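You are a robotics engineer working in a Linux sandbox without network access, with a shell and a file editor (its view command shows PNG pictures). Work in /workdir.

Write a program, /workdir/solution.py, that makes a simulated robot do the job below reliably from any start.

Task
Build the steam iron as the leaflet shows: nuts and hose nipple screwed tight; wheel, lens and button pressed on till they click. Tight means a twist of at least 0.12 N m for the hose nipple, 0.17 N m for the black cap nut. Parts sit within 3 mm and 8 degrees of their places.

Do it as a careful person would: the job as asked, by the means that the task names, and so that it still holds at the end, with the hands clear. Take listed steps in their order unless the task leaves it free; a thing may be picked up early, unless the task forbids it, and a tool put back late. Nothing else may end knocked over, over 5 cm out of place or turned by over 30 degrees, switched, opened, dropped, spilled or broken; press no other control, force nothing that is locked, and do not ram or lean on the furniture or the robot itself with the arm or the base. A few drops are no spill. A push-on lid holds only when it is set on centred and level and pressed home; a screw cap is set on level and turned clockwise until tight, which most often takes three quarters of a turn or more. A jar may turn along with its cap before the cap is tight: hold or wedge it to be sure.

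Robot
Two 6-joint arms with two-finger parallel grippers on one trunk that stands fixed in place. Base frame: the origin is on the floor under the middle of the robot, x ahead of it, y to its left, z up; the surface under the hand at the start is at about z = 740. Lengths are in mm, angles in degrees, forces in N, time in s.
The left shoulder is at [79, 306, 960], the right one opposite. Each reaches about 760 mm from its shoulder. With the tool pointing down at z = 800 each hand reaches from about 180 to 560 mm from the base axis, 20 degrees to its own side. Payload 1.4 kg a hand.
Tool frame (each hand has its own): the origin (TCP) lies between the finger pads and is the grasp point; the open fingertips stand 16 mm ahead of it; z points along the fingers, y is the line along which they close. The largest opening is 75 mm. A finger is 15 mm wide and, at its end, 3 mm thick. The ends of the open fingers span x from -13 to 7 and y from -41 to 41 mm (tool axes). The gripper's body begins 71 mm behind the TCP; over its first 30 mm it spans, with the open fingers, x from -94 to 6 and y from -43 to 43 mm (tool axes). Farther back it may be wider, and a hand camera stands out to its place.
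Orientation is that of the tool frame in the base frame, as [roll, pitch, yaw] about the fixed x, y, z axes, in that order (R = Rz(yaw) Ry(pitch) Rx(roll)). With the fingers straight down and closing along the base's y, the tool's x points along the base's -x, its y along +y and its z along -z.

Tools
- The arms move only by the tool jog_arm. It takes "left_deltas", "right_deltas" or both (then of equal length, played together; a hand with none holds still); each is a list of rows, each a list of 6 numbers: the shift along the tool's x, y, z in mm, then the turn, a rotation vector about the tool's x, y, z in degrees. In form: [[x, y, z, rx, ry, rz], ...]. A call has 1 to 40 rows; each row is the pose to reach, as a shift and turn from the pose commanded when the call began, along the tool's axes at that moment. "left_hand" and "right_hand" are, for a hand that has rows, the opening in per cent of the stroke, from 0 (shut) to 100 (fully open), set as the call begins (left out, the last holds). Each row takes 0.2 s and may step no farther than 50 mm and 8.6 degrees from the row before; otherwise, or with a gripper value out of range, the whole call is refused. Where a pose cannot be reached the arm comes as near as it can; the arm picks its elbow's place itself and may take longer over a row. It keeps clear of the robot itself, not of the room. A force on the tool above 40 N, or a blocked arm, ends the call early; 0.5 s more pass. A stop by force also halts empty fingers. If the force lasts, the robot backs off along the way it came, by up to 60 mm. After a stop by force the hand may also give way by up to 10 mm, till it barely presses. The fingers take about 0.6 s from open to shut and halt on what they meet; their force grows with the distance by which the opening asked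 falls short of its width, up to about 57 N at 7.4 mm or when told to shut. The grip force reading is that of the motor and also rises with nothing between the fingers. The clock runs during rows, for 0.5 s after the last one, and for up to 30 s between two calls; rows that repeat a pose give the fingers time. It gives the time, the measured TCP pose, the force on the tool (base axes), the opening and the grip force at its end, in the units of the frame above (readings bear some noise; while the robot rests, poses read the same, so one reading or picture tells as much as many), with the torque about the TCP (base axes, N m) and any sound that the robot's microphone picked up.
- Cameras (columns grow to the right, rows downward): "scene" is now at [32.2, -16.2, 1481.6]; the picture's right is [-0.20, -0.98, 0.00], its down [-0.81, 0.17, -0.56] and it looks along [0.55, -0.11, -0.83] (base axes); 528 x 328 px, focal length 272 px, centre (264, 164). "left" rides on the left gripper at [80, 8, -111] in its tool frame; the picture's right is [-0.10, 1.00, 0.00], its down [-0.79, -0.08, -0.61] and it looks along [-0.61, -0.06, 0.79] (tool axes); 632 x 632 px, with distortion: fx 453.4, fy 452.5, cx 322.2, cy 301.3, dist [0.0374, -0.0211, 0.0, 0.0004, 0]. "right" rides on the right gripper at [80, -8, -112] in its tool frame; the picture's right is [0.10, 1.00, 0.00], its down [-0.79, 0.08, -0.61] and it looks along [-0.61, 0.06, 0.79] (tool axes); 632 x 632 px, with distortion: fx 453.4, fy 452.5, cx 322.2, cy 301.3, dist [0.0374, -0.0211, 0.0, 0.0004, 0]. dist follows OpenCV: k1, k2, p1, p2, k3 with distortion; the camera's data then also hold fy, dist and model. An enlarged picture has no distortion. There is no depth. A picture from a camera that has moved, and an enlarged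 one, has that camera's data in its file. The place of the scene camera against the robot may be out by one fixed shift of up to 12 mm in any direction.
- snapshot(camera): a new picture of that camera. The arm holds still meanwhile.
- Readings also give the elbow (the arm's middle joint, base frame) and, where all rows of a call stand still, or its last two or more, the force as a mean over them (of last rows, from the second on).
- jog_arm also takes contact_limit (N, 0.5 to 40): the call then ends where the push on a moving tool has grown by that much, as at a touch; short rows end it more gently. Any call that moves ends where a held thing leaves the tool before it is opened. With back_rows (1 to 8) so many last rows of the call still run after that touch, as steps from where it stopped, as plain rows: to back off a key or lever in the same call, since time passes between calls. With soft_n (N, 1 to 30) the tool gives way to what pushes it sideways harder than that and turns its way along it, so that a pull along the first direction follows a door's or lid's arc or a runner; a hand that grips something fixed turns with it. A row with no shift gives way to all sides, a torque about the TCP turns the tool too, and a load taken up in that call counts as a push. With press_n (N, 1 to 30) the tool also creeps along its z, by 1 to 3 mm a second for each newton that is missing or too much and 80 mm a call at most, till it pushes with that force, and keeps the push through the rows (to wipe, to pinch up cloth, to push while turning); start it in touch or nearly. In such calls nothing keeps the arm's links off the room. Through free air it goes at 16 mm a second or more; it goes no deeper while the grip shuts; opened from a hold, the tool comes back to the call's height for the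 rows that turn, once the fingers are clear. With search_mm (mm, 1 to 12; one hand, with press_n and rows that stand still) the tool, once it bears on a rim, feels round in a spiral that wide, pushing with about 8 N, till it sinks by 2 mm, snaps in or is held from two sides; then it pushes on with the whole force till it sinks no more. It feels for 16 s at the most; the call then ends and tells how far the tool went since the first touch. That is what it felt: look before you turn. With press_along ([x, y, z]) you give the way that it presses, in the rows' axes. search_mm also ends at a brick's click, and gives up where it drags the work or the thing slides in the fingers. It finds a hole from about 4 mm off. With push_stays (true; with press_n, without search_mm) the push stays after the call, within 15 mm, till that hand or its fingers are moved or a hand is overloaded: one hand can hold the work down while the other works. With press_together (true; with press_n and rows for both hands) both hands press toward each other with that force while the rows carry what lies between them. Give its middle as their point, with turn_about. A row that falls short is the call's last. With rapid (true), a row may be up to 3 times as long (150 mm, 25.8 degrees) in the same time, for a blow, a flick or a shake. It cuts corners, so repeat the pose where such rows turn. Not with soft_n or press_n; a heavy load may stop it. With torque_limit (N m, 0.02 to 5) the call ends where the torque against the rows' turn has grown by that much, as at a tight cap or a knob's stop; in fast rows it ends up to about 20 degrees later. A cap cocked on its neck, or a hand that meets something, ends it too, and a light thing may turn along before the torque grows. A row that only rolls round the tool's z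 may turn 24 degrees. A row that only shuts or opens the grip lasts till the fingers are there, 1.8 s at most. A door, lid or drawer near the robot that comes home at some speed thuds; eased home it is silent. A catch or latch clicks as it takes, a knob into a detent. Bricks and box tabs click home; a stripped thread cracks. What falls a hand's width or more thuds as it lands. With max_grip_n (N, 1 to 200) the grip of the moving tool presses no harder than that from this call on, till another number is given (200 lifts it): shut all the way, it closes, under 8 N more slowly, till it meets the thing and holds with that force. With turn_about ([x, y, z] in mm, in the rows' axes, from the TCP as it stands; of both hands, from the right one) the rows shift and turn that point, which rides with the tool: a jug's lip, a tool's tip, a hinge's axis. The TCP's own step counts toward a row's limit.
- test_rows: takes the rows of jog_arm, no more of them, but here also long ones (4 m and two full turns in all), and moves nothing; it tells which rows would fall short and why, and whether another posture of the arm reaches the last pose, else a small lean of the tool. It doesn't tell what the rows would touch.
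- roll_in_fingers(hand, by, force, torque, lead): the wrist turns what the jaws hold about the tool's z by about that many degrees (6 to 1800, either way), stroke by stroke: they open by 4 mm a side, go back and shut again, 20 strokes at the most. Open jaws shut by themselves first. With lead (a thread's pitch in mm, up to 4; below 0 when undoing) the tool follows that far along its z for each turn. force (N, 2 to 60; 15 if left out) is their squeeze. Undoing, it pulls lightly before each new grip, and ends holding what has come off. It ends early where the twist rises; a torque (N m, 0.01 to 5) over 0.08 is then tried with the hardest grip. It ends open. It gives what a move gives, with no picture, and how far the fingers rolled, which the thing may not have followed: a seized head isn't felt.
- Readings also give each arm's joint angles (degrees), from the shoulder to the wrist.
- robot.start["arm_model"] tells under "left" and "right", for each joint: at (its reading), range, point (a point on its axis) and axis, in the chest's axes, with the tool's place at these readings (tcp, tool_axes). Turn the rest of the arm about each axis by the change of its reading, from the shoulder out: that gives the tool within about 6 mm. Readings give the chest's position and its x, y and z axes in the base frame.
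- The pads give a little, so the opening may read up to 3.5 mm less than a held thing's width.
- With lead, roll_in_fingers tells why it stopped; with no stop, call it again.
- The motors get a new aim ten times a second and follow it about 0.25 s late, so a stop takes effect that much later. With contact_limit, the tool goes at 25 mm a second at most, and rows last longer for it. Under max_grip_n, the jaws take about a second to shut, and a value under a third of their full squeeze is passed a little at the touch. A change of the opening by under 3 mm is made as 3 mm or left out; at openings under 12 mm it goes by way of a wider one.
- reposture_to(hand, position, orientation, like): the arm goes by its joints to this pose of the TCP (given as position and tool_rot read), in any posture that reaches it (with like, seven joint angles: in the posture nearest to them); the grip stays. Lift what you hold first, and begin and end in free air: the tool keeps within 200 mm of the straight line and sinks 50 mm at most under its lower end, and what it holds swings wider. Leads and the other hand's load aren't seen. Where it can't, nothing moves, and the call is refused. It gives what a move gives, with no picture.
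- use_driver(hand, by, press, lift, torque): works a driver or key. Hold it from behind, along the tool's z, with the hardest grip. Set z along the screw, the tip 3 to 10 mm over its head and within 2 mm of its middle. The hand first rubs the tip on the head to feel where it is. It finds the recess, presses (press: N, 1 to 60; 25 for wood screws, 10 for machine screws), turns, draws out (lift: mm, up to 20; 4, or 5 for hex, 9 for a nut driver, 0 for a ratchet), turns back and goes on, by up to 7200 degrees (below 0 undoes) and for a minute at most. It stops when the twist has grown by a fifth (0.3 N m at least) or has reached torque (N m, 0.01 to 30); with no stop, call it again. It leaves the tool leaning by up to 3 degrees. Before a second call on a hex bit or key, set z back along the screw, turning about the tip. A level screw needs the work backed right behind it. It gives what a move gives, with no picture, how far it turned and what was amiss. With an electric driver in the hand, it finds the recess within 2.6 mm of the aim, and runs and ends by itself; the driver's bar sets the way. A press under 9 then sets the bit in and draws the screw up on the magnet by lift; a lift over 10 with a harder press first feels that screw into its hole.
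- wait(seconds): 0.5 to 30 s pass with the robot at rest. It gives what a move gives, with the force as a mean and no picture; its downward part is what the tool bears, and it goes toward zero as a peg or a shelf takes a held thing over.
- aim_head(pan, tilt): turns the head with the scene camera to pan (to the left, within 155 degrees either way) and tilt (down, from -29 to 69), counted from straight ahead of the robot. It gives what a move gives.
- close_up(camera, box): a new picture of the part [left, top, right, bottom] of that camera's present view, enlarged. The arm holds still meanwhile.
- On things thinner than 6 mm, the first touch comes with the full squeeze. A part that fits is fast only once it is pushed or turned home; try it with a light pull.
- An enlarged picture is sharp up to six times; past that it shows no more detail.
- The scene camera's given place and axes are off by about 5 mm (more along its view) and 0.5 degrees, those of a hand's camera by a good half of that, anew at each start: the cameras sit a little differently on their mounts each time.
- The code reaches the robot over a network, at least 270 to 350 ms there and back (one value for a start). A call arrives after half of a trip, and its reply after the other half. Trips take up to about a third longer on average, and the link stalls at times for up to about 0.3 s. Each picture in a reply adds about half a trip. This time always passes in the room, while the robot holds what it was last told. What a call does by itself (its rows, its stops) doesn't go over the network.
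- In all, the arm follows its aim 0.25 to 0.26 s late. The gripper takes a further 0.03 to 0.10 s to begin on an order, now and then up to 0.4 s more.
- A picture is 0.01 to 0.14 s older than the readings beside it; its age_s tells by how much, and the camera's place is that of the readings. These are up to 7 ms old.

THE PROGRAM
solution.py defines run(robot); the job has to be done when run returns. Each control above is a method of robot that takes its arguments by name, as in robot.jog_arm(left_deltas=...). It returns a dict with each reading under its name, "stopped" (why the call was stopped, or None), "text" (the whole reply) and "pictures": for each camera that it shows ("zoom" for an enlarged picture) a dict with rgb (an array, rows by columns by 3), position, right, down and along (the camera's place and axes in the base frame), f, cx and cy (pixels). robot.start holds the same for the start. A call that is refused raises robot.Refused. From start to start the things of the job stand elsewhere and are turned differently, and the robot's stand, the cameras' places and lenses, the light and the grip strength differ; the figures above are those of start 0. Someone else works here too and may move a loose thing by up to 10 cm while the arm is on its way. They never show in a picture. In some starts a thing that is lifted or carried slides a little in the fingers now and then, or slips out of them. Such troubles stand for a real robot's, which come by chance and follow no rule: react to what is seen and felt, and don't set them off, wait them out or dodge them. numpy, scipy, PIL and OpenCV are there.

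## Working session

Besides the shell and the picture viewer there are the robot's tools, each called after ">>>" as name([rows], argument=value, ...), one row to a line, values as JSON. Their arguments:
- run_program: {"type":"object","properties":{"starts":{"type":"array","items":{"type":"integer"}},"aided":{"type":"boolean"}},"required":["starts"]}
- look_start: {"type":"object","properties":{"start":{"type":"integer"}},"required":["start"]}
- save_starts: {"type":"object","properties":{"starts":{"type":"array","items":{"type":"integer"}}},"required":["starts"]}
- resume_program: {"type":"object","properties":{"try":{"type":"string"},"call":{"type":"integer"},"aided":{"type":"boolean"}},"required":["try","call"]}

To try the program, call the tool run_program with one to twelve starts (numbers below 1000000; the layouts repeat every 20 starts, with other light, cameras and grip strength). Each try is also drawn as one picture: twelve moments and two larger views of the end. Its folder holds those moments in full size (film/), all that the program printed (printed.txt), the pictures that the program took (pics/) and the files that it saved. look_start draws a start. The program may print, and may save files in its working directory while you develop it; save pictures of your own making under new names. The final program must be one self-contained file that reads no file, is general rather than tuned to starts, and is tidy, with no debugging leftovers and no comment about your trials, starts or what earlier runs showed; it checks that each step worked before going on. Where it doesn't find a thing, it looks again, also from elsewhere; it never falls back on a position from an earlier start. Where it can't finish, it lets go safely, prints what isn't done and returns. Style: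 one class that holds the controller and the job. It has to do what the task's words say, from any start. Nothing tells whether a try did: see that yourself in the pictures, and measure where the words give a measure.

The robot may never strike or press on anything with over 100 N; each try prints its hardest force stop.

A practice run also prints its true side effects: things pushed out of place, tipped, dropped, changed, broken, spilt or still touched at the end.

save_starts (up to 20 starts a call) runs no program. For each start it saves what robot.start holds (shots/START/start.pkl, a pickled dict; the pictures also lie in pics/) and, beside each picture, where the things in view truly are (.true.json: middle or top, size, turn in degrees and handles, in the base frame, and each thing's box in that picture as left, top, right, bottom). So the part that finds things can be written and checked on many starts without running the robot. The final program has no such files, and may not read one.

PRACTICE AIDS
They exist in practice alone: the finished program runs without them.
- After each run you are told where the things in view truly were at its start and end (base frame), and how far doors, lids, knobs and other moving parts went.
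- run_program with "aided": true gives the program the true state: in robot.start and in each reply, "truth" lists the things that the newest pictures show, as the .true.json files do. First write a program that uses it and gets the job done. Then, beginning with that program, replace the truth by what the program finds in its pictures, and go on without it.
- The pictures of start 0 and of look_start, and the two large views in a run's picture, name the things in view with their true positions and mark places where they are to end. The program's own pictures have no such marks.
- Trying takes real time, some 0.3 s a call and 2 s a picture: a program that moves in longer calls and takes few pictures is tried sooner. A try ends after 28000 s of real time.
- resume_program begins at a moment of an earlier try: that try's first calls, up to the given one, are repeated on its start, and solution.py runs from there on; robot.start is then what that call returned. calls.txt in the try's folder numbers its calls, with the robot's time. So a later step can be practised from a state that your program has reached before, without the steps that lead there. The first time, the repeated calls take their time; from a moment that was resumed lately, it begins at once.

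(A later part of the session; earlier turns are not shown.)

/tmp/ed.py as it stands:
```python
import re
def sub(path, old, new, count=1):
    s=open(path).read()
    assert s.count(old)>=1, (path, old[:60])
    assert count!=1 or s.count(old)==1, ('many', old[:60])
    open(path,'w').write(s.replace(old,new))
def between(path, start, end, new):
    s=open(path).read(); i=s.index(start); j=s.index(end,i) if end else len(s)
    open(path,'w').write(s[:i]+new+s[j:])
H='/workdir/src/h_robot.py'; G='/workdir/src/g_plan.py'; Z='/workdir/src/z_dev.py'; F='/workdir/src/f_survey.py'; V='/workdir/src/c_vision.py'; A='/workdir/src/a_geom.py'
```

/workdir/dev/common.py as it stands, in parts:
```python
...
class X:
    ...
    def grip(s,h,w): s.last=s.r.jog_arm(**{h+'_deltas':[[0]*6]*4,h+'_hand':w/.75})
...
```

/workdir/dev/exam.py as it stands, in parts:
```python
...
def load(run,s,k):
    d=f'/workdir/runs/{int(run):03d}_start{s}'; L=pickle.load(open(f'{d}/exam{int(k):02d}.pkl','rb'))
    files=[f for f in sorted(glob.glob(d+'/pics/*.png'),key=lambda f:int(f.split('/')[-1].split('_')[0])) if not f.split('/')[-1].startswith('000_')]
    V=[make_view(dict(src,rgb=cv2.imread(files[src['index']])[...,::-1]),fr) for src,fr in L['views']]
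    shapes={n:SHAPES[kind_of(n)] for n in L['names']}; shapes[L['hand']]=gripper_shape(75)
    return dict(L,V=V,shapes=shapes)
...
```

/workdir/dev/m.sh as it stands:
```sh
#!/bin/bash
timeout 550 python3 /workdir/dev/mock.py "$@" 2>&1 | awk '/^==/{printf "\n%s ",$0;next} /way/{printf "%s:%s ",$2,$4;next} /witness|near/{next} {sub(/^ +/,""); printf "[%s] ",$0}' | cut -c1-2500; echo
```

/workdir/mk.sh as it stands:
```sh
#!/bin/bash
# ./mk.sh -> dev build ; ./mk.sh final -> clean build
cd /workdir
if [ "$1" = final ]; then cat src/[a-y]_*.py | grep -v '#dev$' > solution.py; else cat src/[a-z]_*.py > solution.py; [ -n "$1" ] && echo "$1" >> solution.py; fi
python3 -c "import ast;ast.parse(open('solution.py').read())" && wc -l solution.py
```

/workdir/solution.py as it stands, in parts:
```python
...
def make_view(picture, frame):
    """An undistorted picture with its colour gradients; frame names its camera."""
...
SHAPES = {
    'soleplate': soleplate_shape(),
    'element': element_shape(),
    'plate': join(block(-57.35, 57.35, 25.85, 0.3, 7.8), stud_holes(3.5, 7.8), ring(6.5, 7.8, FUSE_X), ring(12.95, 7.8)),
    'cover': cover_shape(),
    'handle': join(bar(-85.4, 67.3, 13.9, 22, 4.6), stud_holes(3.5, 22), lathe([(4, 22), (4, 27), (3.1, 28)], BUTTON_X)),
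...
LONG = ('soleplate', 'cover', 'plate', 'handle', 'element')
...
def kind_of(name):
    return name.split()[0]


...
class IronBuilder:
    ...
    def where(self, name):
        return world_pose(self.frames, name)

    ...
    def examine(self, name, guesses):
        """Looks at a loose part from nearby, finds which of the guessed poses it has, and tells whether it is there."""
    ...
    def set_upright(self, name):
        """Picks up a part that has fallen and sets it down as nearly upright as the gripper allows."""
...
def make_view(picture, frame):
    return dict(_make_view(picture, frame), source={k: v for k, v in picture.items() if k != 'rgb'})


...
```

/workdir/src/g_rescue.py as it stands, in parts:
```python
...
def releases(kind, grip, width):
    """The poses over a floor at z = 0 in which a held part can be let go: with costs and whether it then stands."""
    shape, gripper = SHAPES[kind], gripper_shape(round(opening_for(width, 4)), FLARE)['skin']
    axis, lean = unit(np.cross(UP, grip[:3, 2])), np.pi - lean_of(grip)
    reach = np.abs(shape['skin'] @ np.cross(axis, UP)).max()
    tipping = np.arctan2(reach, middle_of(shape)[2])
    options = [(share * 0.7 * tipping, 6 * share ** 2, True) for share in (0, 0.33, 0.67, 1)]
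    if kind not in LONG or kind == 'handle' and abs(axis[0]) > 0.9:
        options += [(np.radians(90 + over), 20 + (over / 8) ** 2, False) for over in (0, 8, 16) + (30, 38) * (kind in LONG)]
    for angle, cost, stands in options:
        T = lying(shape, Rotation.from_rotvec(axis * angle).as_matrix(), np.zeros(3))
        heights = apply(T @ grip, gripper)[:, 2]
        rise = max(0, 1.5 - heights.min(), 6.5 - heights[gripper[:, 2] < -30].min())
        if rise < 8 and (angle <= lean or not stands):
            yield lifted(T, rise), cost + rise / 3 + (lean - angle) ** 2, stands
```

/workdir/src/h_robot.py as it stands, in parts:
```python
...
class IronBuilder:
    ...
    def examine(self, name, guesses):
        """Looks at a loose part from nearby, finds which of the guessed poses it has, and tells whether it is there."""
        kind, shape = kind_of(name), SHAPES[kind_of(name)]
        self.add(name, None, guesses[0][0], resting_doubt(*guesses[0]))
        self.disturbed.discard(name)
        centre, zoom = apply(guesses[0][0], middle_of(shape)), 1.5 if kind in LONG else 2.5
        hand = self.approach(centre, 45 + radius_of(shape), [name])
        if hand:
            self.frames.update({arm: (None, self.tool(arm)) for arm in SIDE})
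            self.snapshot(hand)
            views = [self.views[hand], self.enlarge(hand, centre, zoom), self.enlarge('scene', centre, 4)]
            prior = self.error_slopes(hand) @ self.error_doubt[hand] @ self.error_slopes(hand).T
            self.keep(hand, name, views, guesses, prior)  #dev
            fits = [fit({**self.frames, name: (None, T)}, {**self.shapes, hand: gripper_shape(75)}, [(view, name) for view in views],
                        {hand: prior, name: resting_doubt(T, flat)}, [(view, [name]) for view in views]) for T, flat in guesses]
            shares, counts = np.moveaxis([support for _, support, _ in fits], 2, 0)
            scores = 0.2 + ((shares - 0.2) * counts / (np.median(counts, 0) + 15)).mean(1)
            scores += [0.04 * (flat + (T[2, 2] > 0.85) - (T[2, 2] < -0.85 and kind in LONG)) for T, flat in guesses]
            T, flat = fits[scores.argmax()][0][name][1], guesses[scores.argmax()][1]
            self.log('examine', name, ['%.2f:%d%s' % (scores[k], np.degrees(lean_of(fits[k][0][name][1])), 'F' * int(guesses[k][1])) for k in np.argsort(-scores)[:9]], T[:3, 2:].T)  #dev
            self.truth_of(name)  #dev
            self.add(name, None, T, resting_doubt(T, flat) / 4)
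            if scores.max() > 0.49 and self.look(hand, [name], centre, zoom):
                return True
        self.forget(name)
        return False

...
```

```bash
cd /workdir && ./mk.sh && dev/m.sh 2 && ./mk.sh "DROPS, NDROP = ('plate','cover','element','plate','cover','washer','handle','wheel'), 6"
```

```text
2502 solution.py

== 2 [shift 5.5 left 6 30] element:5.7 plate:3.4 fuse:1.7 thermostat:4.9 spacer:0.9 spacer:0.8 cover:4.4 wheel:0.6 lens:0.8 nipple:0.1 post:0.5 post:0.0 handle:0.9 washer:4.5 washer:1.6 nut:0.1 nut:0.1 button:0.8 [The iron is built.] [cpu 21.74859857559204] 

2503 solution.py
```

>>> run_program(starts=[3,8,11,17], aided=true)

```text
start 3: the program ran to its end; ended at 174 s after 84 calls; force stops 0; side effects: none; picture: runs/019_start3/film.png
truly, at the start (base frame, mm): soleplate middle [456.0, 43.0, 811.0], turned -137.0 degrees; heating element middle [520.0, 397.0, 755.0], turned -80.0 degrees; pressure plate middle [428.0, 392.0, 748.0], turned -80.0 degrees; thermostat middle [583.0, 269.0, 767.0], turned 142.0 degrees; steel cover middle [502.0, -248.0, 771.0], turned -83.0 degrees; cork handle middle [390.0, -237.0, 758.0], turned -83.0 degrees; white spacer middle [353.0, 428.0, 752.0], turned -80.0 degrees; handle post middle [304.0, -192.0, 766.0], turned -83.0 degrees; washer middle [306.0, -318.0, 753.0], turned -83.0 degrees; white spacer middle [299.0, 418.0, 752.0], turned -80.0 degrees; handle post middle [311.0, -252.0, 766.0], turned -83.0 degrees; black cap nut middle [308.0, 344.0, 753.0], turned 100.0 degrees; black cap nut middle [321.0, 270.0, 753.0], turned 100.0 degrees; thermostat wheel middle [391.0, 262.0, 751.0], turned 100.0 degrees; yellow lamp lens middle [370.0, 324.0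, 750.0], turned 100.0 degrees; hose nipple middle [400.0, -358.0, 758.0], turned 97.0 degrees
truly, at the end (base frame, mm): soleplate middle [317.0, 62.0, 811.0], turned -90.0 degrees; heating element middle [520.0, 397.0, 755.0], turned -80.0 degrees; pressure plate middle [428.0, 392.0, 748.0], turned -80.0 degrees; steel cover middle [410.0, -20.0, 777.0], turned -67.0 degrees; cork handle middle [390.0, -238.0, 758.0], turned -83.0 degrees; handle post middle [304.0, -193.0, 766.0], turned -83.0 degrees; handle post middle [311.0, -252.0, 766.0], turned -83.0 degrees; black cap nut middle [308.0, 344.0, 753.0], turned 100.0 degrees; black cap nut middle [321.0, 270.0, 753.0], turned 100.0 degrees; thermostat wheel middle [391.0, 262.0, 751.0], turned 100.0 degrees; hose nipple middle [400.0, -359.0, 758.0], turned 97.0 degrees; iron element tray middle [427.0, 349.0, 748.0], turned -80.0 degrees; iron cover tray middle [419.0, -265.0, 748.0], turned -83.0 degrees; iron leaflet middle [722.0, -40.0, 873.0], turned -92.0 degrees
FAILED at step 0 TypeError('numpy boolean subtract, the `-` operator, is not supported, use the bitwise_xor, the `^` operator, or the logical_xor function instead.')

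start 8: the program ran to its end; ended at 194 s after 84 calls; force stops 0; side effects: none; picture: runs/019_start8/film.png
truly, at the start (base frame, mm): soleplate middle [462.0, -10.0, 811.0], turned 18.0 degrees; heating element middle [521.0, 313.0, 755.0], turned -90.0 degrees; pressure plate middle [416.0, 295.0, 748.0], turned -88.0 degrees; thermostat middle [606.0, 164.0, 763.0], turned 96.0 degrees; thermal fuse middle [433.0, 178.0, 754.0], turned -87.0 degrees; steel cover middle [493.0, -335.0, 771.0], turned -90.0 degrees; cork handle middle [383.0, -310.0, 758.0], turned -90.0 degrees; handle post middle [303.0, -255.0, 766.0], turned -90.0 degrees; washer middle [291.0, -380.0, 753.0], turned -90.0 degrees; handle post middle [303.0, -315.0, 766.0], turned -90.0 degrees; black cap nut middle [291.0, 262.0, 753.0], turned 92.0 degrees; black cap nut middle [294.0, 187.0, 753.0], turned 92.0 degrees; thermostat wheel middle [363.0, 170.0, 751.0], turned 92.0 degrees; yellow lamp lens middle [350.0, 234.0, 750.0], turned 92.0 degrees; hose nipple middle [379.0, -432.0, 758.0], turned 90.0 degrees; red steam button middle [348.0, 289.0, 750.0], turned 92.0 degrees
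truly, at the end (base frame, mm): soleplate middle [332.0, -34.0, 811.0], turned -89.0 degrees; heating element middle [505.0, 256.0, 755.0], turned -91.0 degrees; pressure plate middle [490.0, 43.0, 744.0], turned -61.0 degrees; thermostat middle [606.0, 164.0, 763.0], turned 96.0 degrees; thermal fuse middle [433.0, 178.0, 754.0], turned -87.0 degrees; steel cover middle [493.0, -335.0, 771.0], turned -90.0 degrees; cork handle middle [383.0, -310.0, 758.0], turned -90.0 degrees; handle post middle [303.0, -255.0, 766.0], turned -90.0 degrees; handle post middle [303.0, -315.0, 766.0], turned -90.0 degrees; black cap nut middle [291.0, 262.0, 753.0], turned 92.0 degrees; black cap nut middle [294.0, 187.0, 753.0], turned 92.0 degrees; thermostat wheel middle [363.0, 170.0, 751.0], turned 92.0 degrees; yellow lamp lens middle [350.0, 234.0, 750.0], turned 92.0 degrees; hose nipple middle [379.0, -432.0, 758.0], turned 90.0 degrees; red steam button middle [348.0, 289.0, 750.0], turned 92.0 degrees; iron element tray middle [410.0, 252.0, 748.0], turned -87.0 degrees
FAILED at step 0 TypeError('numpy boolean subtract, the `-` operator, is not supported, use the bitwise_xor, the `^` operator, or the logical_xor function instead.')

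start 11: the program ran to its end; ended at 144 s after 66 calls; force stops 0; side effects: none; picture: runs/019_start11/film.png
truly, at the start (base frame, mm): soleplate middle [498.0, 19.0, 811.0], turned 154.0 degrees; heating element middle [610.0, 309.0, 755.0], turned -88.0 degrees; pressure plate middle [518.0, 317.0, 748.0], turned -88.0 degrees; thermostat middle [808.0, 230.0, 763.0], turned 133.0 degrees; steel cover middle [582.0, -232.0, 771.0], turned 89.0 degrees; cork handle middle [500.0, -222.0, 758.0], turned -90.0 degrees; white spacer middle [449.0, 363.0, 752.0], turned -88.0 degrees; handle post middle [421.0, -166.0, 766.0], turned -90.0 degrees; washer middle [407.0, -291.0, 753.0], turned -90.0 degrees; handle post middle [420.0, -226.0, 766.0], turned -90.0 degrees; washer middle [407.0, -343.0, 753.0], turned -90.0 degrees; black cap nut middle [393.0, 286.0, 753.0], turned 92.0 degrees; black cap nut middle [395.0, 211.0, 753.0], turned 92.0 degrees; thermostat wheel middle [463.0, 193.0, 751.0], turned 92.0 degrees; yellow lamp lens middle [452.0, 258.0, 750.0], turned 92.0 degrees; hose nipple middle [495.0, -343.0, 758.0], turned 90.0 degrees
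truly, at the end (base frame, mm): soleplate middle [373.0, 13.0, 811.0], turned -90.0 degrees; thermostat middle [808.0, 230.0, 763.0], turned 133.0 degrees; steel cover middle [534.0, -184.0, 790.0], turned 83.0 degrees; cork handle middle [495.0, -222.0, 758.0], turned -86.0 degrees; handle post middle [421.0, -166.0, 766.0], turned -90.0 degrees; washer middle [407.0, -291.0, 753.0], turned -90.0 degrees; handle post middle [420.0, -226.0, 766.0], turned -90.0 degrees; washer middle [407.0, -343.0, 753.0], turned -90.0 degrees; hose nipple middle [495.0, -343.0, 758.0], turned 90.0 degrees; iron cover tray middle [525.0, -251.0, 748.0], turned -90.0 degrees; iron leaflet middle [818.0, -26.0, 873.0], turned -89.0 degrees; iron element tray middle [511.0, 275.0, 748.0], turned -88.0 degrees
FAILED at step 0 TypeError('numpy boolean subtract, the `-` operator, is not supported, use the bitwise_xor, the `^` operator, or the logical_xor function instead.')

start 17: the program ran to its end; ended at 126 s after 64 calls; force stops 0; side effects: none; picture: runs/019_start17/film.png
truly, at the start (base frame, mm): soleplate middle [440.0, 59.0, 811.0], turned -71.0 degrees; heating element middle [517.0, 408.0, 755.0], turned -82.0 degrees; pressure plate middle [425.0, 406.0, 748.0], turned -82.0 degrees; thermostat middle [515.0, 259.0, 767.0], turned 16.0 degrees; thermal fuse middle [454.0, 291.0, 754.0], turned -82.0 degrees; steel cover middle [500.0, -247.0, 771.0], turned -87.0 degrees; cork handle middle [389.0, -227.0, 758.0], turned -87.0 degrees; white spacer middle [350.0, 443.0, 752.0], turned -82.0 degrees; handle post middle [306.0, -176.0, 766.0], turned -87.0 degrees; washer middle [299.0, -301.0, 753.0], turned -87.0 degrees; white spacer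 middle [296.0, 435.0, 752.0], turned -82.0 degrees; handle post middle [309.0, -236.0, 766.0], turned -87.0 degrees; washer middle [302.0, -353.0, 753.0], turned -87.0 degrees; black cap nut middle [304.0, 360.0, 753.0], turned 98.0 degrees; black cap nut middle [315.0, 286.0, 753.0], turned 98.0 degrees; thermostat wheel middle [385.0, 276.0, 751.0], turned 98.0 degrees
truly, at the end (base frame, mm): soleplate middle [360.0, 62.0, 811.0], turned -133.0 degrees; heating element middle [465.0, 280.0, 762.0], turned -79.0 degrees; pressure plate middle [425.0, 406.0, 748.0], turned -82.0 degrees; thermostat middle [562.0, 264.0, 767.0], turned 37.0 degrees; thermal fuse middle [454.0, 291.0, 754.0], turned -82.0 degrees; steel cover middle [500.0, -247.0, 771.0], turned -87.0 degrees; cork handle middle [389.0, -227.0, 758.0], turned -87.0 degrees; white spacer middle [350.0, 443.0, 752.0], turned -82.0 degrees; handle post middle [306.0, -176.0, 766.0], turned -87.0 degrees; washer middle [299.0, -301.0, 753.0], turned -87.0 degrees; white spacer middle [296.0, 435.0, 752.0], turned -82.0 degrees; handle post middle [309.0, -236.0, 766.0], turned -87.0 degrees; washer middle [302.0, -353.0, 753.0], turned -87.0 degrees; black cap nut middle [304.0, 360.0, 753.0], turned 98.0 degrees; black cap nut middle [315.0, 286.0, 753.0], turned 98.0 degrees; thermostat wheel middle [385.0, 276.0, 751.0], turned 98.0 degrees
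FAILED at step 0 TypeError('numpy boolean subtract, the `-` operator, is not supported, use the bitwise_xor, the `^` operator, or the logical_xor function instead.')
```

```bash
cd /workdir && python3 - <<'EOF'
import sys; sys.path.insert(0,'/tmp')
from ed import *
sub(H,"scores += [0.04 * (flat + (T[2, 2] > 0.85) - (T[2, 2] < -0.85 and kind in LONG)) for T, flat in guesses]",
"scores += [0.04 * flat + 0.04 * (T[2, 2] > 0.85) - 0.04 * (T[2, 2] < -0.85 and kind in LONG) for T, flat in guesses]")
EOF
./mk.sh; cat > dev/exam3.py <<'EOF'
# the real examine + set_upright planning on a saved exam
import sys,pickle,glob,os,time; sys.path.insert(0,'/workdir'); os.chdir('/tmp')
import solution as S, numpy as np, cv2
class R:
    class Refused(Exception): pass
def job(run,s,k):
    d=f'/workdir/runs/{int(run):03d}_start{s}'; L=pickle.load(open(f'{d}/exam{int(k):02d}.pkl','rb'))
    files=[f for f in sorted(glob.glob(d+'/pics/*.png'),key=lambda f:int(f.split('/')[-1].split('_')[0])) if not f.split('/')[-1].startswith('000_')]
    V=[S.make_view(dict(src,rgb=cv2.imread(files[src['index']])[...,::-1]),fr) for src,fr in L['views']]
    states=sorted(glob.glob(d+'/state_*.pkl'),key=lambda f:int(f.split('_c')[-1][:-4]))
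    first=int(files[L['views'][0][0]['index']].split('/')[-1].split('_')[0])
    st=pickle.load(open([f for f in states if int(f.split('_c')[-1][:-4])<=first+2][-1],'rb'))
    class J(S.IronBuilder):
        def log(s,*a): print('  ',*[np.round(x,2).tolist() if isinstance(x,(float,np.ndarray)) else x for x in a])
        def keep(s,*a): pass
        def truth_of(s,n): print('   truly',[(t['centre'],t.get('tilt'),t['yaw'],t['foot_top_z']) for t in (L['known']['things'] if isinstance(L['known'],dict) else L['known']) if S.kind_of(n) in t['name']])
        def approach(s,*a): return L['hand']
        def tool(s,hand,error=None): return L['frames'][hand][1] if error is None else super().tool(hand,error)
        def snapshot(s,h): s.views[h]=V[0]; s.q=V[1:]
        def enlarge(s,*a): return s.q.pop(0)
        def look(s,*a): return True
        def grasp(s,hand,name,grip,width): print('   grasp',hand,(s.where(name)@grip)[:3,2:].T.round(2).tolist(),width)
        def stop_over(s,*a): pass
    r=R(); r.start=pickle.load(open(f'/workdir/shots/{int(s)%20}/start.pkl','rb')); j=J(r); j.__dict__.update(st)
    j.fixtures=[((S.ROBOT,S.TRAY,S.LEAFLET,S.RIB)[k],T) for k,T in st['fix']]
    j.frames=dict(L['frames']); j.shapes={n:S.SHAPES[S.kind_of(n)] for n in L['names']}
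    for n in j.shapes: j.doubts.setdefault(n,np.eye(6))
    return j,L,V
if __name__=='__main__':
  for a in sys.argv[1:]:
    run,s,ks=a.split(':')
    for k in ks.split(','):
        j,L,V=job(run,s,k); t=time.time(); print('==',s,k)
        if j.examine(L['name'],L['guesses']):
            try: j.set_upright(L['name'])
            except RuntimeError as e: print('   !!',e)
        print('   cpu %.0f'%(time.time()-t))
EOF
ls runs/019*/exam*; python3 dev/exam3.py 19:3:1 19:8:1 19:11:1 19:17:1 18:15:8,4; for s in 3 8 11 17; do grep "DROP\|search\|truly" runs/019_start$s/log.txt | cut -c1-330; done
```

```text
2502 solution.py
runs/019_start11/exam01.pkl
runs/019_start17/exam01.pkl
runs/019_start3/exam01.pkl
runs/019_start8/exam01.pkl
== 3 1
   examine cover 6 ['0.81:6', '0.80:6', '0.80:6', '0.80:6', '0.80:6', '0.80:6', '0.80:6', '0.80:6', '0.80:6'] [[0.11, -0.01, 0.99], [398.34, -18.32, 746.65]]
   truly [([410.0, -20.0, 777.0], 6, -67.0, [740.0, 814.0]), ([419.0, -265.0, 748.0], 0, -83.0, [740.0, 756.0])]
   upright cover 6 38 2.79 right 6.43 0.0 [455.58, 20.34, 740.0]
   grasp right [[-0.11, 0.01, -0.99], [404.25, -18.82, 799.32]] 37.7
   cpu 10
== 8 1
   examine plate 1 ['0.79:0F', '0.75:0', '0.75:0', '0.75:0', '0.75:0', '0.75:0', '0.74:0', '0.74:0', '0.74:0'] [[0.0, 0.0, 1.0], [496.25, 56.04, 739.7]]
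   truly [([332.0, -34.0, 811.0], 0, -89.0, [740.0, 881.0]), ([490.0, 43.0, 744.0], 0, -61.0, [740.0, 748.0])]
   upright plate 1 50 1.13 left 6.0 0.0 [450.0, 60.0, 740.64]
   grasp left [[0.05, -0.09, -0.99], [495.81, 56.87, 756.65]] 51.7
   cpu 6
== 11 1
   examine cover 6 ['0.74:5', '0.74:5', '0.74:5', '0.71:5', '0.61:0F', '0.42:20', '0.42:20', '0.41:14', '0.40:19'] [[0.09, 0.01, 1.0], [527.19, -176.01, 763.89]]
   truly [([534.0, -184.0, 790.0], 5, 83.0, [755.0, 825.0]), ([525.0, -251.0, 748.0], 0, -90.0, [740.0, 756.0])]
   upright cover 6 18 3.4 right 7.24 0.0 [425.58, -500.34, 740.0]
   grasp right [[-0.08, 0.1, -0.99], [531.96, -176.63, 816.63]] 37.7
   cpu 8
== 17 1
   examine element 0 ['0.77:7', '0.76:7', '0.76:7', '0.76:7', '0.76:7', '0.76:7', '0.76:7', '0.76:7', '0.75:0F'] [[-0.01, 0.12, 0.99], [470.07, 264.84, 743.64]]
   truly [([465.0, 280.0, 762.0], 6, -79.0, [741.0, 783.0])]
   upright element 0 57 3.97 left 13.11 0.0 [388.3, 539.38, 740.1]
   grasp left [[0.03, -0.22, -0.97], [483.21, 202.11, 771.69]] 66.0
   cpu 10
== 15 8
   examine nut 16 ['0.57:89F', '0.57:89F', '0.57:90F', '0.57:89F', '0.53:90', '0.46:89F', '0.46:89F', '0.45:90F', '0.45:90F'] [[1.0, 0.05, 0.0], [218.19, 184.6, 751.19]]
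   truly [([248.0, 354.0, 753.0], 0, 95.0, [744.0, 762.0]), ([233.0, 192.0, 752.0], 90, 92.0, [738.0, 766.0])]
   upright nut 16 16 7.64 left 0.0 23.87 [326.44, -89.05, 749.98]
   grasp left [[0.0, -0.0, -1.0], [227.28, 185.04, 760.19]] 18.2
   cpu 5
== 15 4
   examine handle 12 ['0.76:20', '0.75:18', '0.73:12', '0.70:8', '0.68:11', '0.63:97', '0.63:21', '0.62:11', '0.62:83'] [[-0.34, 0.07, 0.94], [342.96, -153.01, 763.18]]
   truly [([353.0, -154.0, 767.0], 10, -83.0, [740.0, 795.0]), ([401.0, -48.0, 762.0], 0, -103.0, [740.0, 785.0]), ([284.0, -280.0, 766.0], 0, -88.0, [744.0, 789.0])]
   upright handle 12 155 1.63 right 18.89 0.0 [429.05, -120.0, 740.0]
   grasp right [[0.32, 0.03, -0.95], [334.72, -142.54, 781.71]] 27.8
   cpu 8
 122.4 c58 DROP TEST cover 6 1.89 right 22
 159.3 c80    truly [([410.0, -20.0, 777.0], 6, -67.0, [740.0, 814.0])]
    job.drop_test() if DROPS else job.build()
 130.6 c54 DROP TEST element 0 1.23 left 2
 144.6 c61 DROP TEST plate 1 0.59 left 18
 177.5 c80    truly [([490.0, 43.0, 744.0], 0, -61.0, [740.0, 748.0])]
    job.drop_test() if DROPS else job.build()
  79.3 c35 DROP TEST cover 6 2.94 right 39
 127.2 c62    truly [([534.0, -184.0, 790.0], 5, 83.0, [755.0, 825.0])]
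    job.drop_test() if DROPS else job.build()
  76.9 c36 DROP TEST element 0 1.96 left 4
 108.5 c60    truly [([465.0, 280.0, 762.0], 6, -79.0, [741.0, 783.0])]
    job.drop_test() if DROPS else job.build()
```

```bash
cd /workdir && grep -v "   drive\|load moved\|survey" runs/019_start8/log.txt | sed -n '/DROP TEST element/,/DROP TEST plate/p' | cut -c1-300; grep -v "   drive\|load moved\|survey\|  look" runs/019_start8/log.txt | head -20 | cut -c1-250;  python3 - <<'EOF'
import sys; sys.path.insert(0,'/tmp')
from ed import *
R='/workdir/src/g_rescue.py'
sub(R,"for share in (0, 0.33, 0.67, 1)]\n","for share in (0, 0.33, 0.67, 1)] * (kind in LONG or abs(grip[2, 1]) < 0.5)\n")
sub(R,"* (kind in LONG or abs(grip[2, 1]) < 0.5)\n","* bool(kind in LONG or abs(grip[2, 1]) < 0.5)\n")
EOF
./mk.sh;  python3 dev/exam3.py 18:15:8
```

```text
 130.6 c54 DROP TEST element 0 1.23 left 2
 137.5 c56   look 7 0.3s [0.25] left hand moved [-10.67   1.32   3.57   0.38  -0.98   0.56] elem0:0.25/369 ther0:0.76/107
 137.5 c56   look 8 0.3s [0.26] left hand moved [-7.18  3.34  3.98  0.53 -1.23  0.22] elem0:0.26/371 ther0:0.73/107
 137.5 c59   look 9 0.6s [0.27] left hand moved [-8.6   2.07  1.57  0.88 -2.76  0.59] elem0:0.24/368 ther0:0.69/107 elem1:0.23/647 plat2:0.81/125 elem2:0.27/145 ther2:0.69/74 fuse2:0.73/50
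 137.5 c59   look 10 0.6s [0.25] left hand moved [-7.81  7.86  2.05 -0.23 -3.11 -0.67] elem0:0.22/397 ther0:0.67/106 elem1:0.23/656 plat2:0.82/126 elem2:0.25/146 ther2:0.68/74 fuse2:0.76/50
 137.5 c59 SETBACK the element is not seen where it was
 144.6 c61 DROP TEST plate 1 0.59 left 18
  11.1 c12 station cost 254.95 34.10
  11.1 c12 station [478.73   7.13] 17.37 -> [340.64 -40.75] -90.37 edge 225.69 24.42
  11.1 c12 shift 5.76 right 6 30
  81.7 c33 shift 3.98 left 6 30
 130.6 c54 DROP TEST element 0 1.23 left 2
 137.5 c59 SETBACK the element is not seen where it was
 144.6 c61 DROP TEST plate 1 0.59 left 18
 169.2 c69    text jog_arm heard: thud
 177.5 c80    truly [([490.0, 43.0, 744.0], 0, -61.0, [740.0, 748.0])]
 192.3 c84 Traceback (most recent call last):
  File "solution.py", line 2499, in run
    job.drop_test() if DROPS else job.build()
    ~~~~~~~~~~~~~^^
  File "solution.py", line 2440, in drop_test
    self.log('RECOVERED', self.part_for(KINDS.index(kind)))
                          ~~~~~~~~~~~~~^^^^^^^^^^^^^^^^^^^
  File "solution.py", line 1685, in part_for
    self.examine(name, [(lying(self.shapes[name], R, floor), flat) for R, flat in attitudes(kind, [yaw_of(T)])])
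    ~~~~~~~~~~~~^^^^^^^^^^^^^^^^^^^^^^^^^^^^^^^^^^^^^^^^^^^^^^^^^^^^^^^^^^^^^^^^^^^^^^^^^^^^^^^^^^^^^^^^^^^^^^^^
  File "solution.py", line 1655, in examine
2502 solution.py
== 15 8
   examine nut 16 ['0.57:89F', '0.57:89F', '0.57:90F', '0.57:89F', '0.53:90', '0.46:89F', '0.46:89F', '0.45:90F', '0.45:90F'] [[1.0, 0.05, 0.0], [218.19, 184.6, 751.19]]
   truly [([248.0, 354.0, 753.0], 0, 95.0, [744.0, 762.0]), ([233.0, 192.0, 752.0], 90, 92.0, [738.0, 766.0])]
   upright nut 16 16 21.01 left 0.0 90.0 [417.64, 141.21, 751.2]
   grasp left [[0.0, -0.0, -1.0], [227.28, 185.04, 760.19]] 18.2
   cpu 4
```

```bash
cd /workdir && ./mk.sh "DROPS, NDROP = ('plate','cover','element','plate','cover','washer','handle','wheel'), 6"
```

```text
2503 solution.py
```

>>> run_program(starts=[3,8,11,17], aided=true)

```text
start 3: the program ran to its end; ended at 686 s after 316 calls; force stops 0; side effects: none; picture: runs/020_start3/film.png
truly, at the start (base frame, mm): soleplate middle [456.0, 43.0, 811.0], turned -137.0 degrees; heating element middle [520.0, 397.0, 755.0], turned -80.0 degrees; pressure plate middle [428.0, 392.0, 748.0], turned -80.0 degrees; thermostat middle [583.0, 269.0, 767.0], turned 142.0 degrees; steel cover middle [502.0, -248.0, 771.0], turned -83.0 degrees; cork handle middle [390.0, -237.0, 758.0], turned -83.0 degrees; white spacer middle [353.0, 428.0, 752.0], turned -80.0 degrees; handle post middle [304.0, -192.0, 766.0], turned -83.0 degrees; washer middle [306.0, -318.0, 753.0], turned -83.0 degrees; white spacer middle [299.0, 418.0, 752.0], turned -80.0 degrees; handle post middle [311.0, -252.0, 766.0], turned -83.0 degrees; black cap nut middle [308.0, 344.0, 753.0], turned 100.0 degrees; black cap nut middle [321.0,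 270.0, 753.0], turned 100.0 degrees; thermostat wheel middle [391.0, 262.0, 751.0], turned 100.0 degrees; yellow lamp lens middle [370.0, 324.0, 750.0], turned 100.0 degrees; hose nipple middle [400.0, -358.0, 758.0], turned 97.0 degrees
truly, at the end (base frame, mm): soleplate middle [316.0, 62.0, 811.0], turned -91.0 degrees; heating element middle [498.0, 370.0, 755.0], turned -77.0 degrees; pressure plate middle [434.0, 41.0, 744.0], turned 10.0 degrees; thermostat middle [583.0, 269.0, 767.0], turned 142.0 degrees; steel cover middle [419.0, -400.0, 783.0], turned -161.0 degrees; cork handle middle [390.0, -237.0, 758.0], turned -83.0 degrees; handle post middle [304.0, -192.0, 766.0], turned -83.0 degrees; washer middle [306.0, -318.0, 753.0], turned -83.0 degrees; white spacer middle [299.0, 418.0, 752.0], turned -80.0 degrees; handle post middle [311.0, -251.0, 766.0], turned -83.0 degrees; black cap nut middle [308.0, 344.0, 753.0], turned 100.0 degrees; black cap nut middle [317.0, 270.0, 753.0], turned 102.0 degrees; thermostat wheel middle [388.0, 265.0, 751.0], turned 103.0 degrees; hose nipple middle [400.0, -358.0, 758.0], turned 97.0 degrees; iron element tray middle [427.0, 349.0, 748.0], turned -80.0 degrees

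start 8: the program ran to its end; ended at 718 s after 327 calls; force stops 0; side effects: none; picture: runs/020_start8/film.png
truly, at the start (base frame, mm): soleplate middle [462.0, -10.0, 811.0], turned 18.0 degrees; heating element middle [521.0, 313.0, 755.0], turned -90.0 degrees; pressure plate middle [416.0, 295.0, 748.0], turned -88.0 degrees; thermostat middle [606.0, 164.0, 763.0], turned 96.0 degrees; thermal fuse middle [433.0, 178.0, 754.0], turned -87.0 degrees; steel cover middle [493.0, -335.0, 771.0], turned -90.0 degrees; cork handle middle [383.0, -310.0, 758.0], turned -90.0 degrees; handle post middle [303.0, -255.0, 766.0], turned -90.0 degrees; washer middle [291.0, -380.0, 753.0], turned -90.0 degrees; handle post middle [303.0, -315.0, 766.0], turned -90.0 degrees; black cap nut middle [291.0, 262.0, 753.0], turned 92.0 degrees; black cap nut middle [294.0, 187.0, 753.0], turned 92.0 degrees; thermostat wheel middle [363.0, 170.0, 751.0], turned 92.0 degrees; yellow lamp lens middle [350.0, 234.0, 750.0], turned 92.0 degrees; hose nipple middle [379.0, -432.0, 758.0], turned 90.0 degrees; red steam button middle [348.0, 289.0, 750.0], turned 92.0 degrees
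truly, at the end (base frame, mm): soleplate middle [336.0, -37.0, 811.0], turned -89.0 degrees; heating element middle [531.0, 309.0, 755.0], turned -88.0 degrees; pressure plate middle [442.0, 289.0, 748.0], turned -79.0 degrees; thermostat middle [606.0, 164.0, 763.0], turned 96.0 degrees; steel cover middle [465.0, -48.0, 767.0], turned -66.0 degrees; cork handle middle [374.0, -331.0, 758.0], turned -101.0 degrees; handle post middle [303.0, -255.0, 766.0], turned -89.0 degrees; washer middle [315.0, -273.0, 745.0], turned -70.0 degrees; handle post middle [303.0, -315.0, 766.0], turned -88.0 degrees; washer middle [291.0, -432.0, 753.0], turned -90.0 degrees; black cap nut middle [291.0, 262.0, 753.0], turned 92.0 degrees; black cap nut middle [294.0, 187.0, 753.0], turned 93.0 degrees; thermostat wheel middle [373.0, 169.0, 751.0], turned 72.0 degrees; hose nipple middle [379.0, -432.0, 758.0], turned 90.0 degrees; iron cover tray middle [408.0, -339.0, 748.0], turned -90.0 degrees

start 11: the program ran to its end; ended at 404 s after 181 calls; force stops 0; side effects: none; picture: runs/020_start11/film.png
truly, at the start (base frame, mm): soleplate middle [498.0, 19.0, 811.0], turned 154.0 degrees; heating element middle [610.0, 309.0, 755.0], turned -88.0 degrees; pressure plate middle [518.0, 317.0, 748.0], turned -88.0 degrees; thermostat middle [808.0, 230.0, 763.0], turned 133.0 degrees; steel cover middle [582.0, -232.0, 771.0], turned 89.0 degrees; cork handle middle [500.0, -222.0, 758.0], turned -90.0 degrees; white spacer middle [449.0, 363.0, 752.0], turned -88.0 degrees; handle post middle [421.0, -166.0, 766.0], turned -90.0 degrees; washer middle [407.0, -291.0, 753.0], turned -90.0 degrees; handle post middle [420.0, -226.0, 766.0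], turned -90.0 degrees; washer middle [407.0, -343.0, 753.0], turned -90.0 degrees; black cap nut middle [393.0, 286.0, 753.0], turned 92.0 degrees; black cap nut middle [395.0, 211.0, 753.0], turned 92.0 degrees; thermostat wheel middle [463.0, 193.0, 751.0], turned 92.0 degrees; yellow lamp lens middle [452.0, 258.0, 750.0], turned 92.0 degrees; hose nipple middle [495.0, -343.0, 758.0], turned 90.0 degrees
truly, at the end (base frame, mm): soleplate middle [372.0, 13.0, 811.0], turned -89.0 degrees; heating element middle [605.0, 296.0, 755.0], turned -91.0 degrees; pressure plate middle [493.0, 228.0, 755.0], turned -88.0 degrees; thermostat middle [808.0, 230.0, 763.0], turned 133.0 degrees; thermal fuse middle [533.0, 200.0, 754.0], turned -88.0 degrees; steel cover middle [427.0, -510.0, 767.0], turned 60.0 degrees; cork handle middle [499.0, -241.0, 758.0], turned -90.0 degrees; handle post middle [421.0, -166.0, 766.0], turned -90.0 degrees; handle post middle [420.0, -226.0, 766.0], turned -90.0 degrees; black cap nut middle [393.0, 286.0, 753.0], turned 92.0 degrees; black cap nut middle [395.0, 211.0, 753.0], turned 92.0 degrees; thermostat wheel middle [458.0, 186.0, 755.0], turned 99.0 degrees; yellow lamp lens middle [362.0, 249.0, 750.0], turned 63.0 degrees; hose nipple middle [494.0, -343.0, 758.0], turned 90.0 degrees; red steam button middle [450.0, 313.0, 750.0], turned 92.0 degrees

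start 17: the program ran to its end; ended at 595 s after 302 calls; force stops 0; side effects: none; picture: runs/020_start17/film.png
truly, at the start (base frame, mm): soleplate middle [440.0, 59.0, 811.0], turned -71.0 degrees; heating element middle [517.0, 408.0, 755.0], turned -82.0 degrees; pressure plate middle [425.0, 406.0, 748.0], turned -82.0 degrees; thermostat middle [515.0, 259.0, 767.0], turned 16.0 degrees; thermal fuse middle [454.0, 291.0, 754.0], turned -82.0 degrees; steel cover middle [500.0, -247.0, 771.0], turned -87.0 degrees; cork handle middle [389.0, -227.0, 758.0], turned -87.0 degrees; white spacer middle [350.0, 443.0, 752.0], turned -82.0 degrees; handle post middle [306.0, -176.0, 766.0], turned -87.0 degrees; washer middle [299.0, -301.0, 753.0], turned -87.0 degrees; white spacer middle [296.0, 435.0, 752.0], turned -82.0 degrees; handle post middle [309.0, -236.0, 766.0], turned -87.0 degrees; washer middle [302.0, -353.0, 753.0], turned -87.0 degrees; black cap nut middle [304.0, 360.0, 753.0], turned 98.0 degrees; black cap nut middle [315.0, 286.0, 753.0], turned 98.0 degrees; thermostat wheel middle [385.0, 276.0, 751.0], turned 98.0 degrees
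truly, at the end (base frame, mm): soleplate middle [359.0, 63.0, 811.0], turned -131.0 degrees; heating element middle [486.0, 264.0, 767.0], turned -80.0 degrees; pressure plate middle [446.0, 406.0, 748.0], turned 0.0 degrees; thermostat middle [541.0, 262.0, 767.0], turned -8.0 degrees; thermal fuse middle [419.0, 258.0, 754.0], turned -36.0 degrees; steel cover middle [413.0, -467.0, 767.0], turned 179.0 degrees; cork handle middle [391.0, -204.0, 764.0], turned -87.0 degrees; white spacer middle [350.0, 443.0, 752.0], turned -82.0 degrees; handle post middle [306.0, -176.0, 766.0], turned -87.0 degrees; washer middle [310.0, -288.0, 745.0], turned -117.0 degrees; white spacer middle [296.0, 435.0, 752.0], turned -82.0 degrees; handle post middle [309.0, -236.0, 766.0], turned -87.0 degrees; washer middle [302.0, -354.0, 753.0], turned -87.0 degrees; black cap nut middle [304.0, 360.0, 753.0], turned 98.0 degrees; black cap nut middle [315.0, 286.0, 753.0], turned 98.0 degrees; thermostat wheel middle [385.0, 276.0, 751.0], turned 98.0 degrees
```

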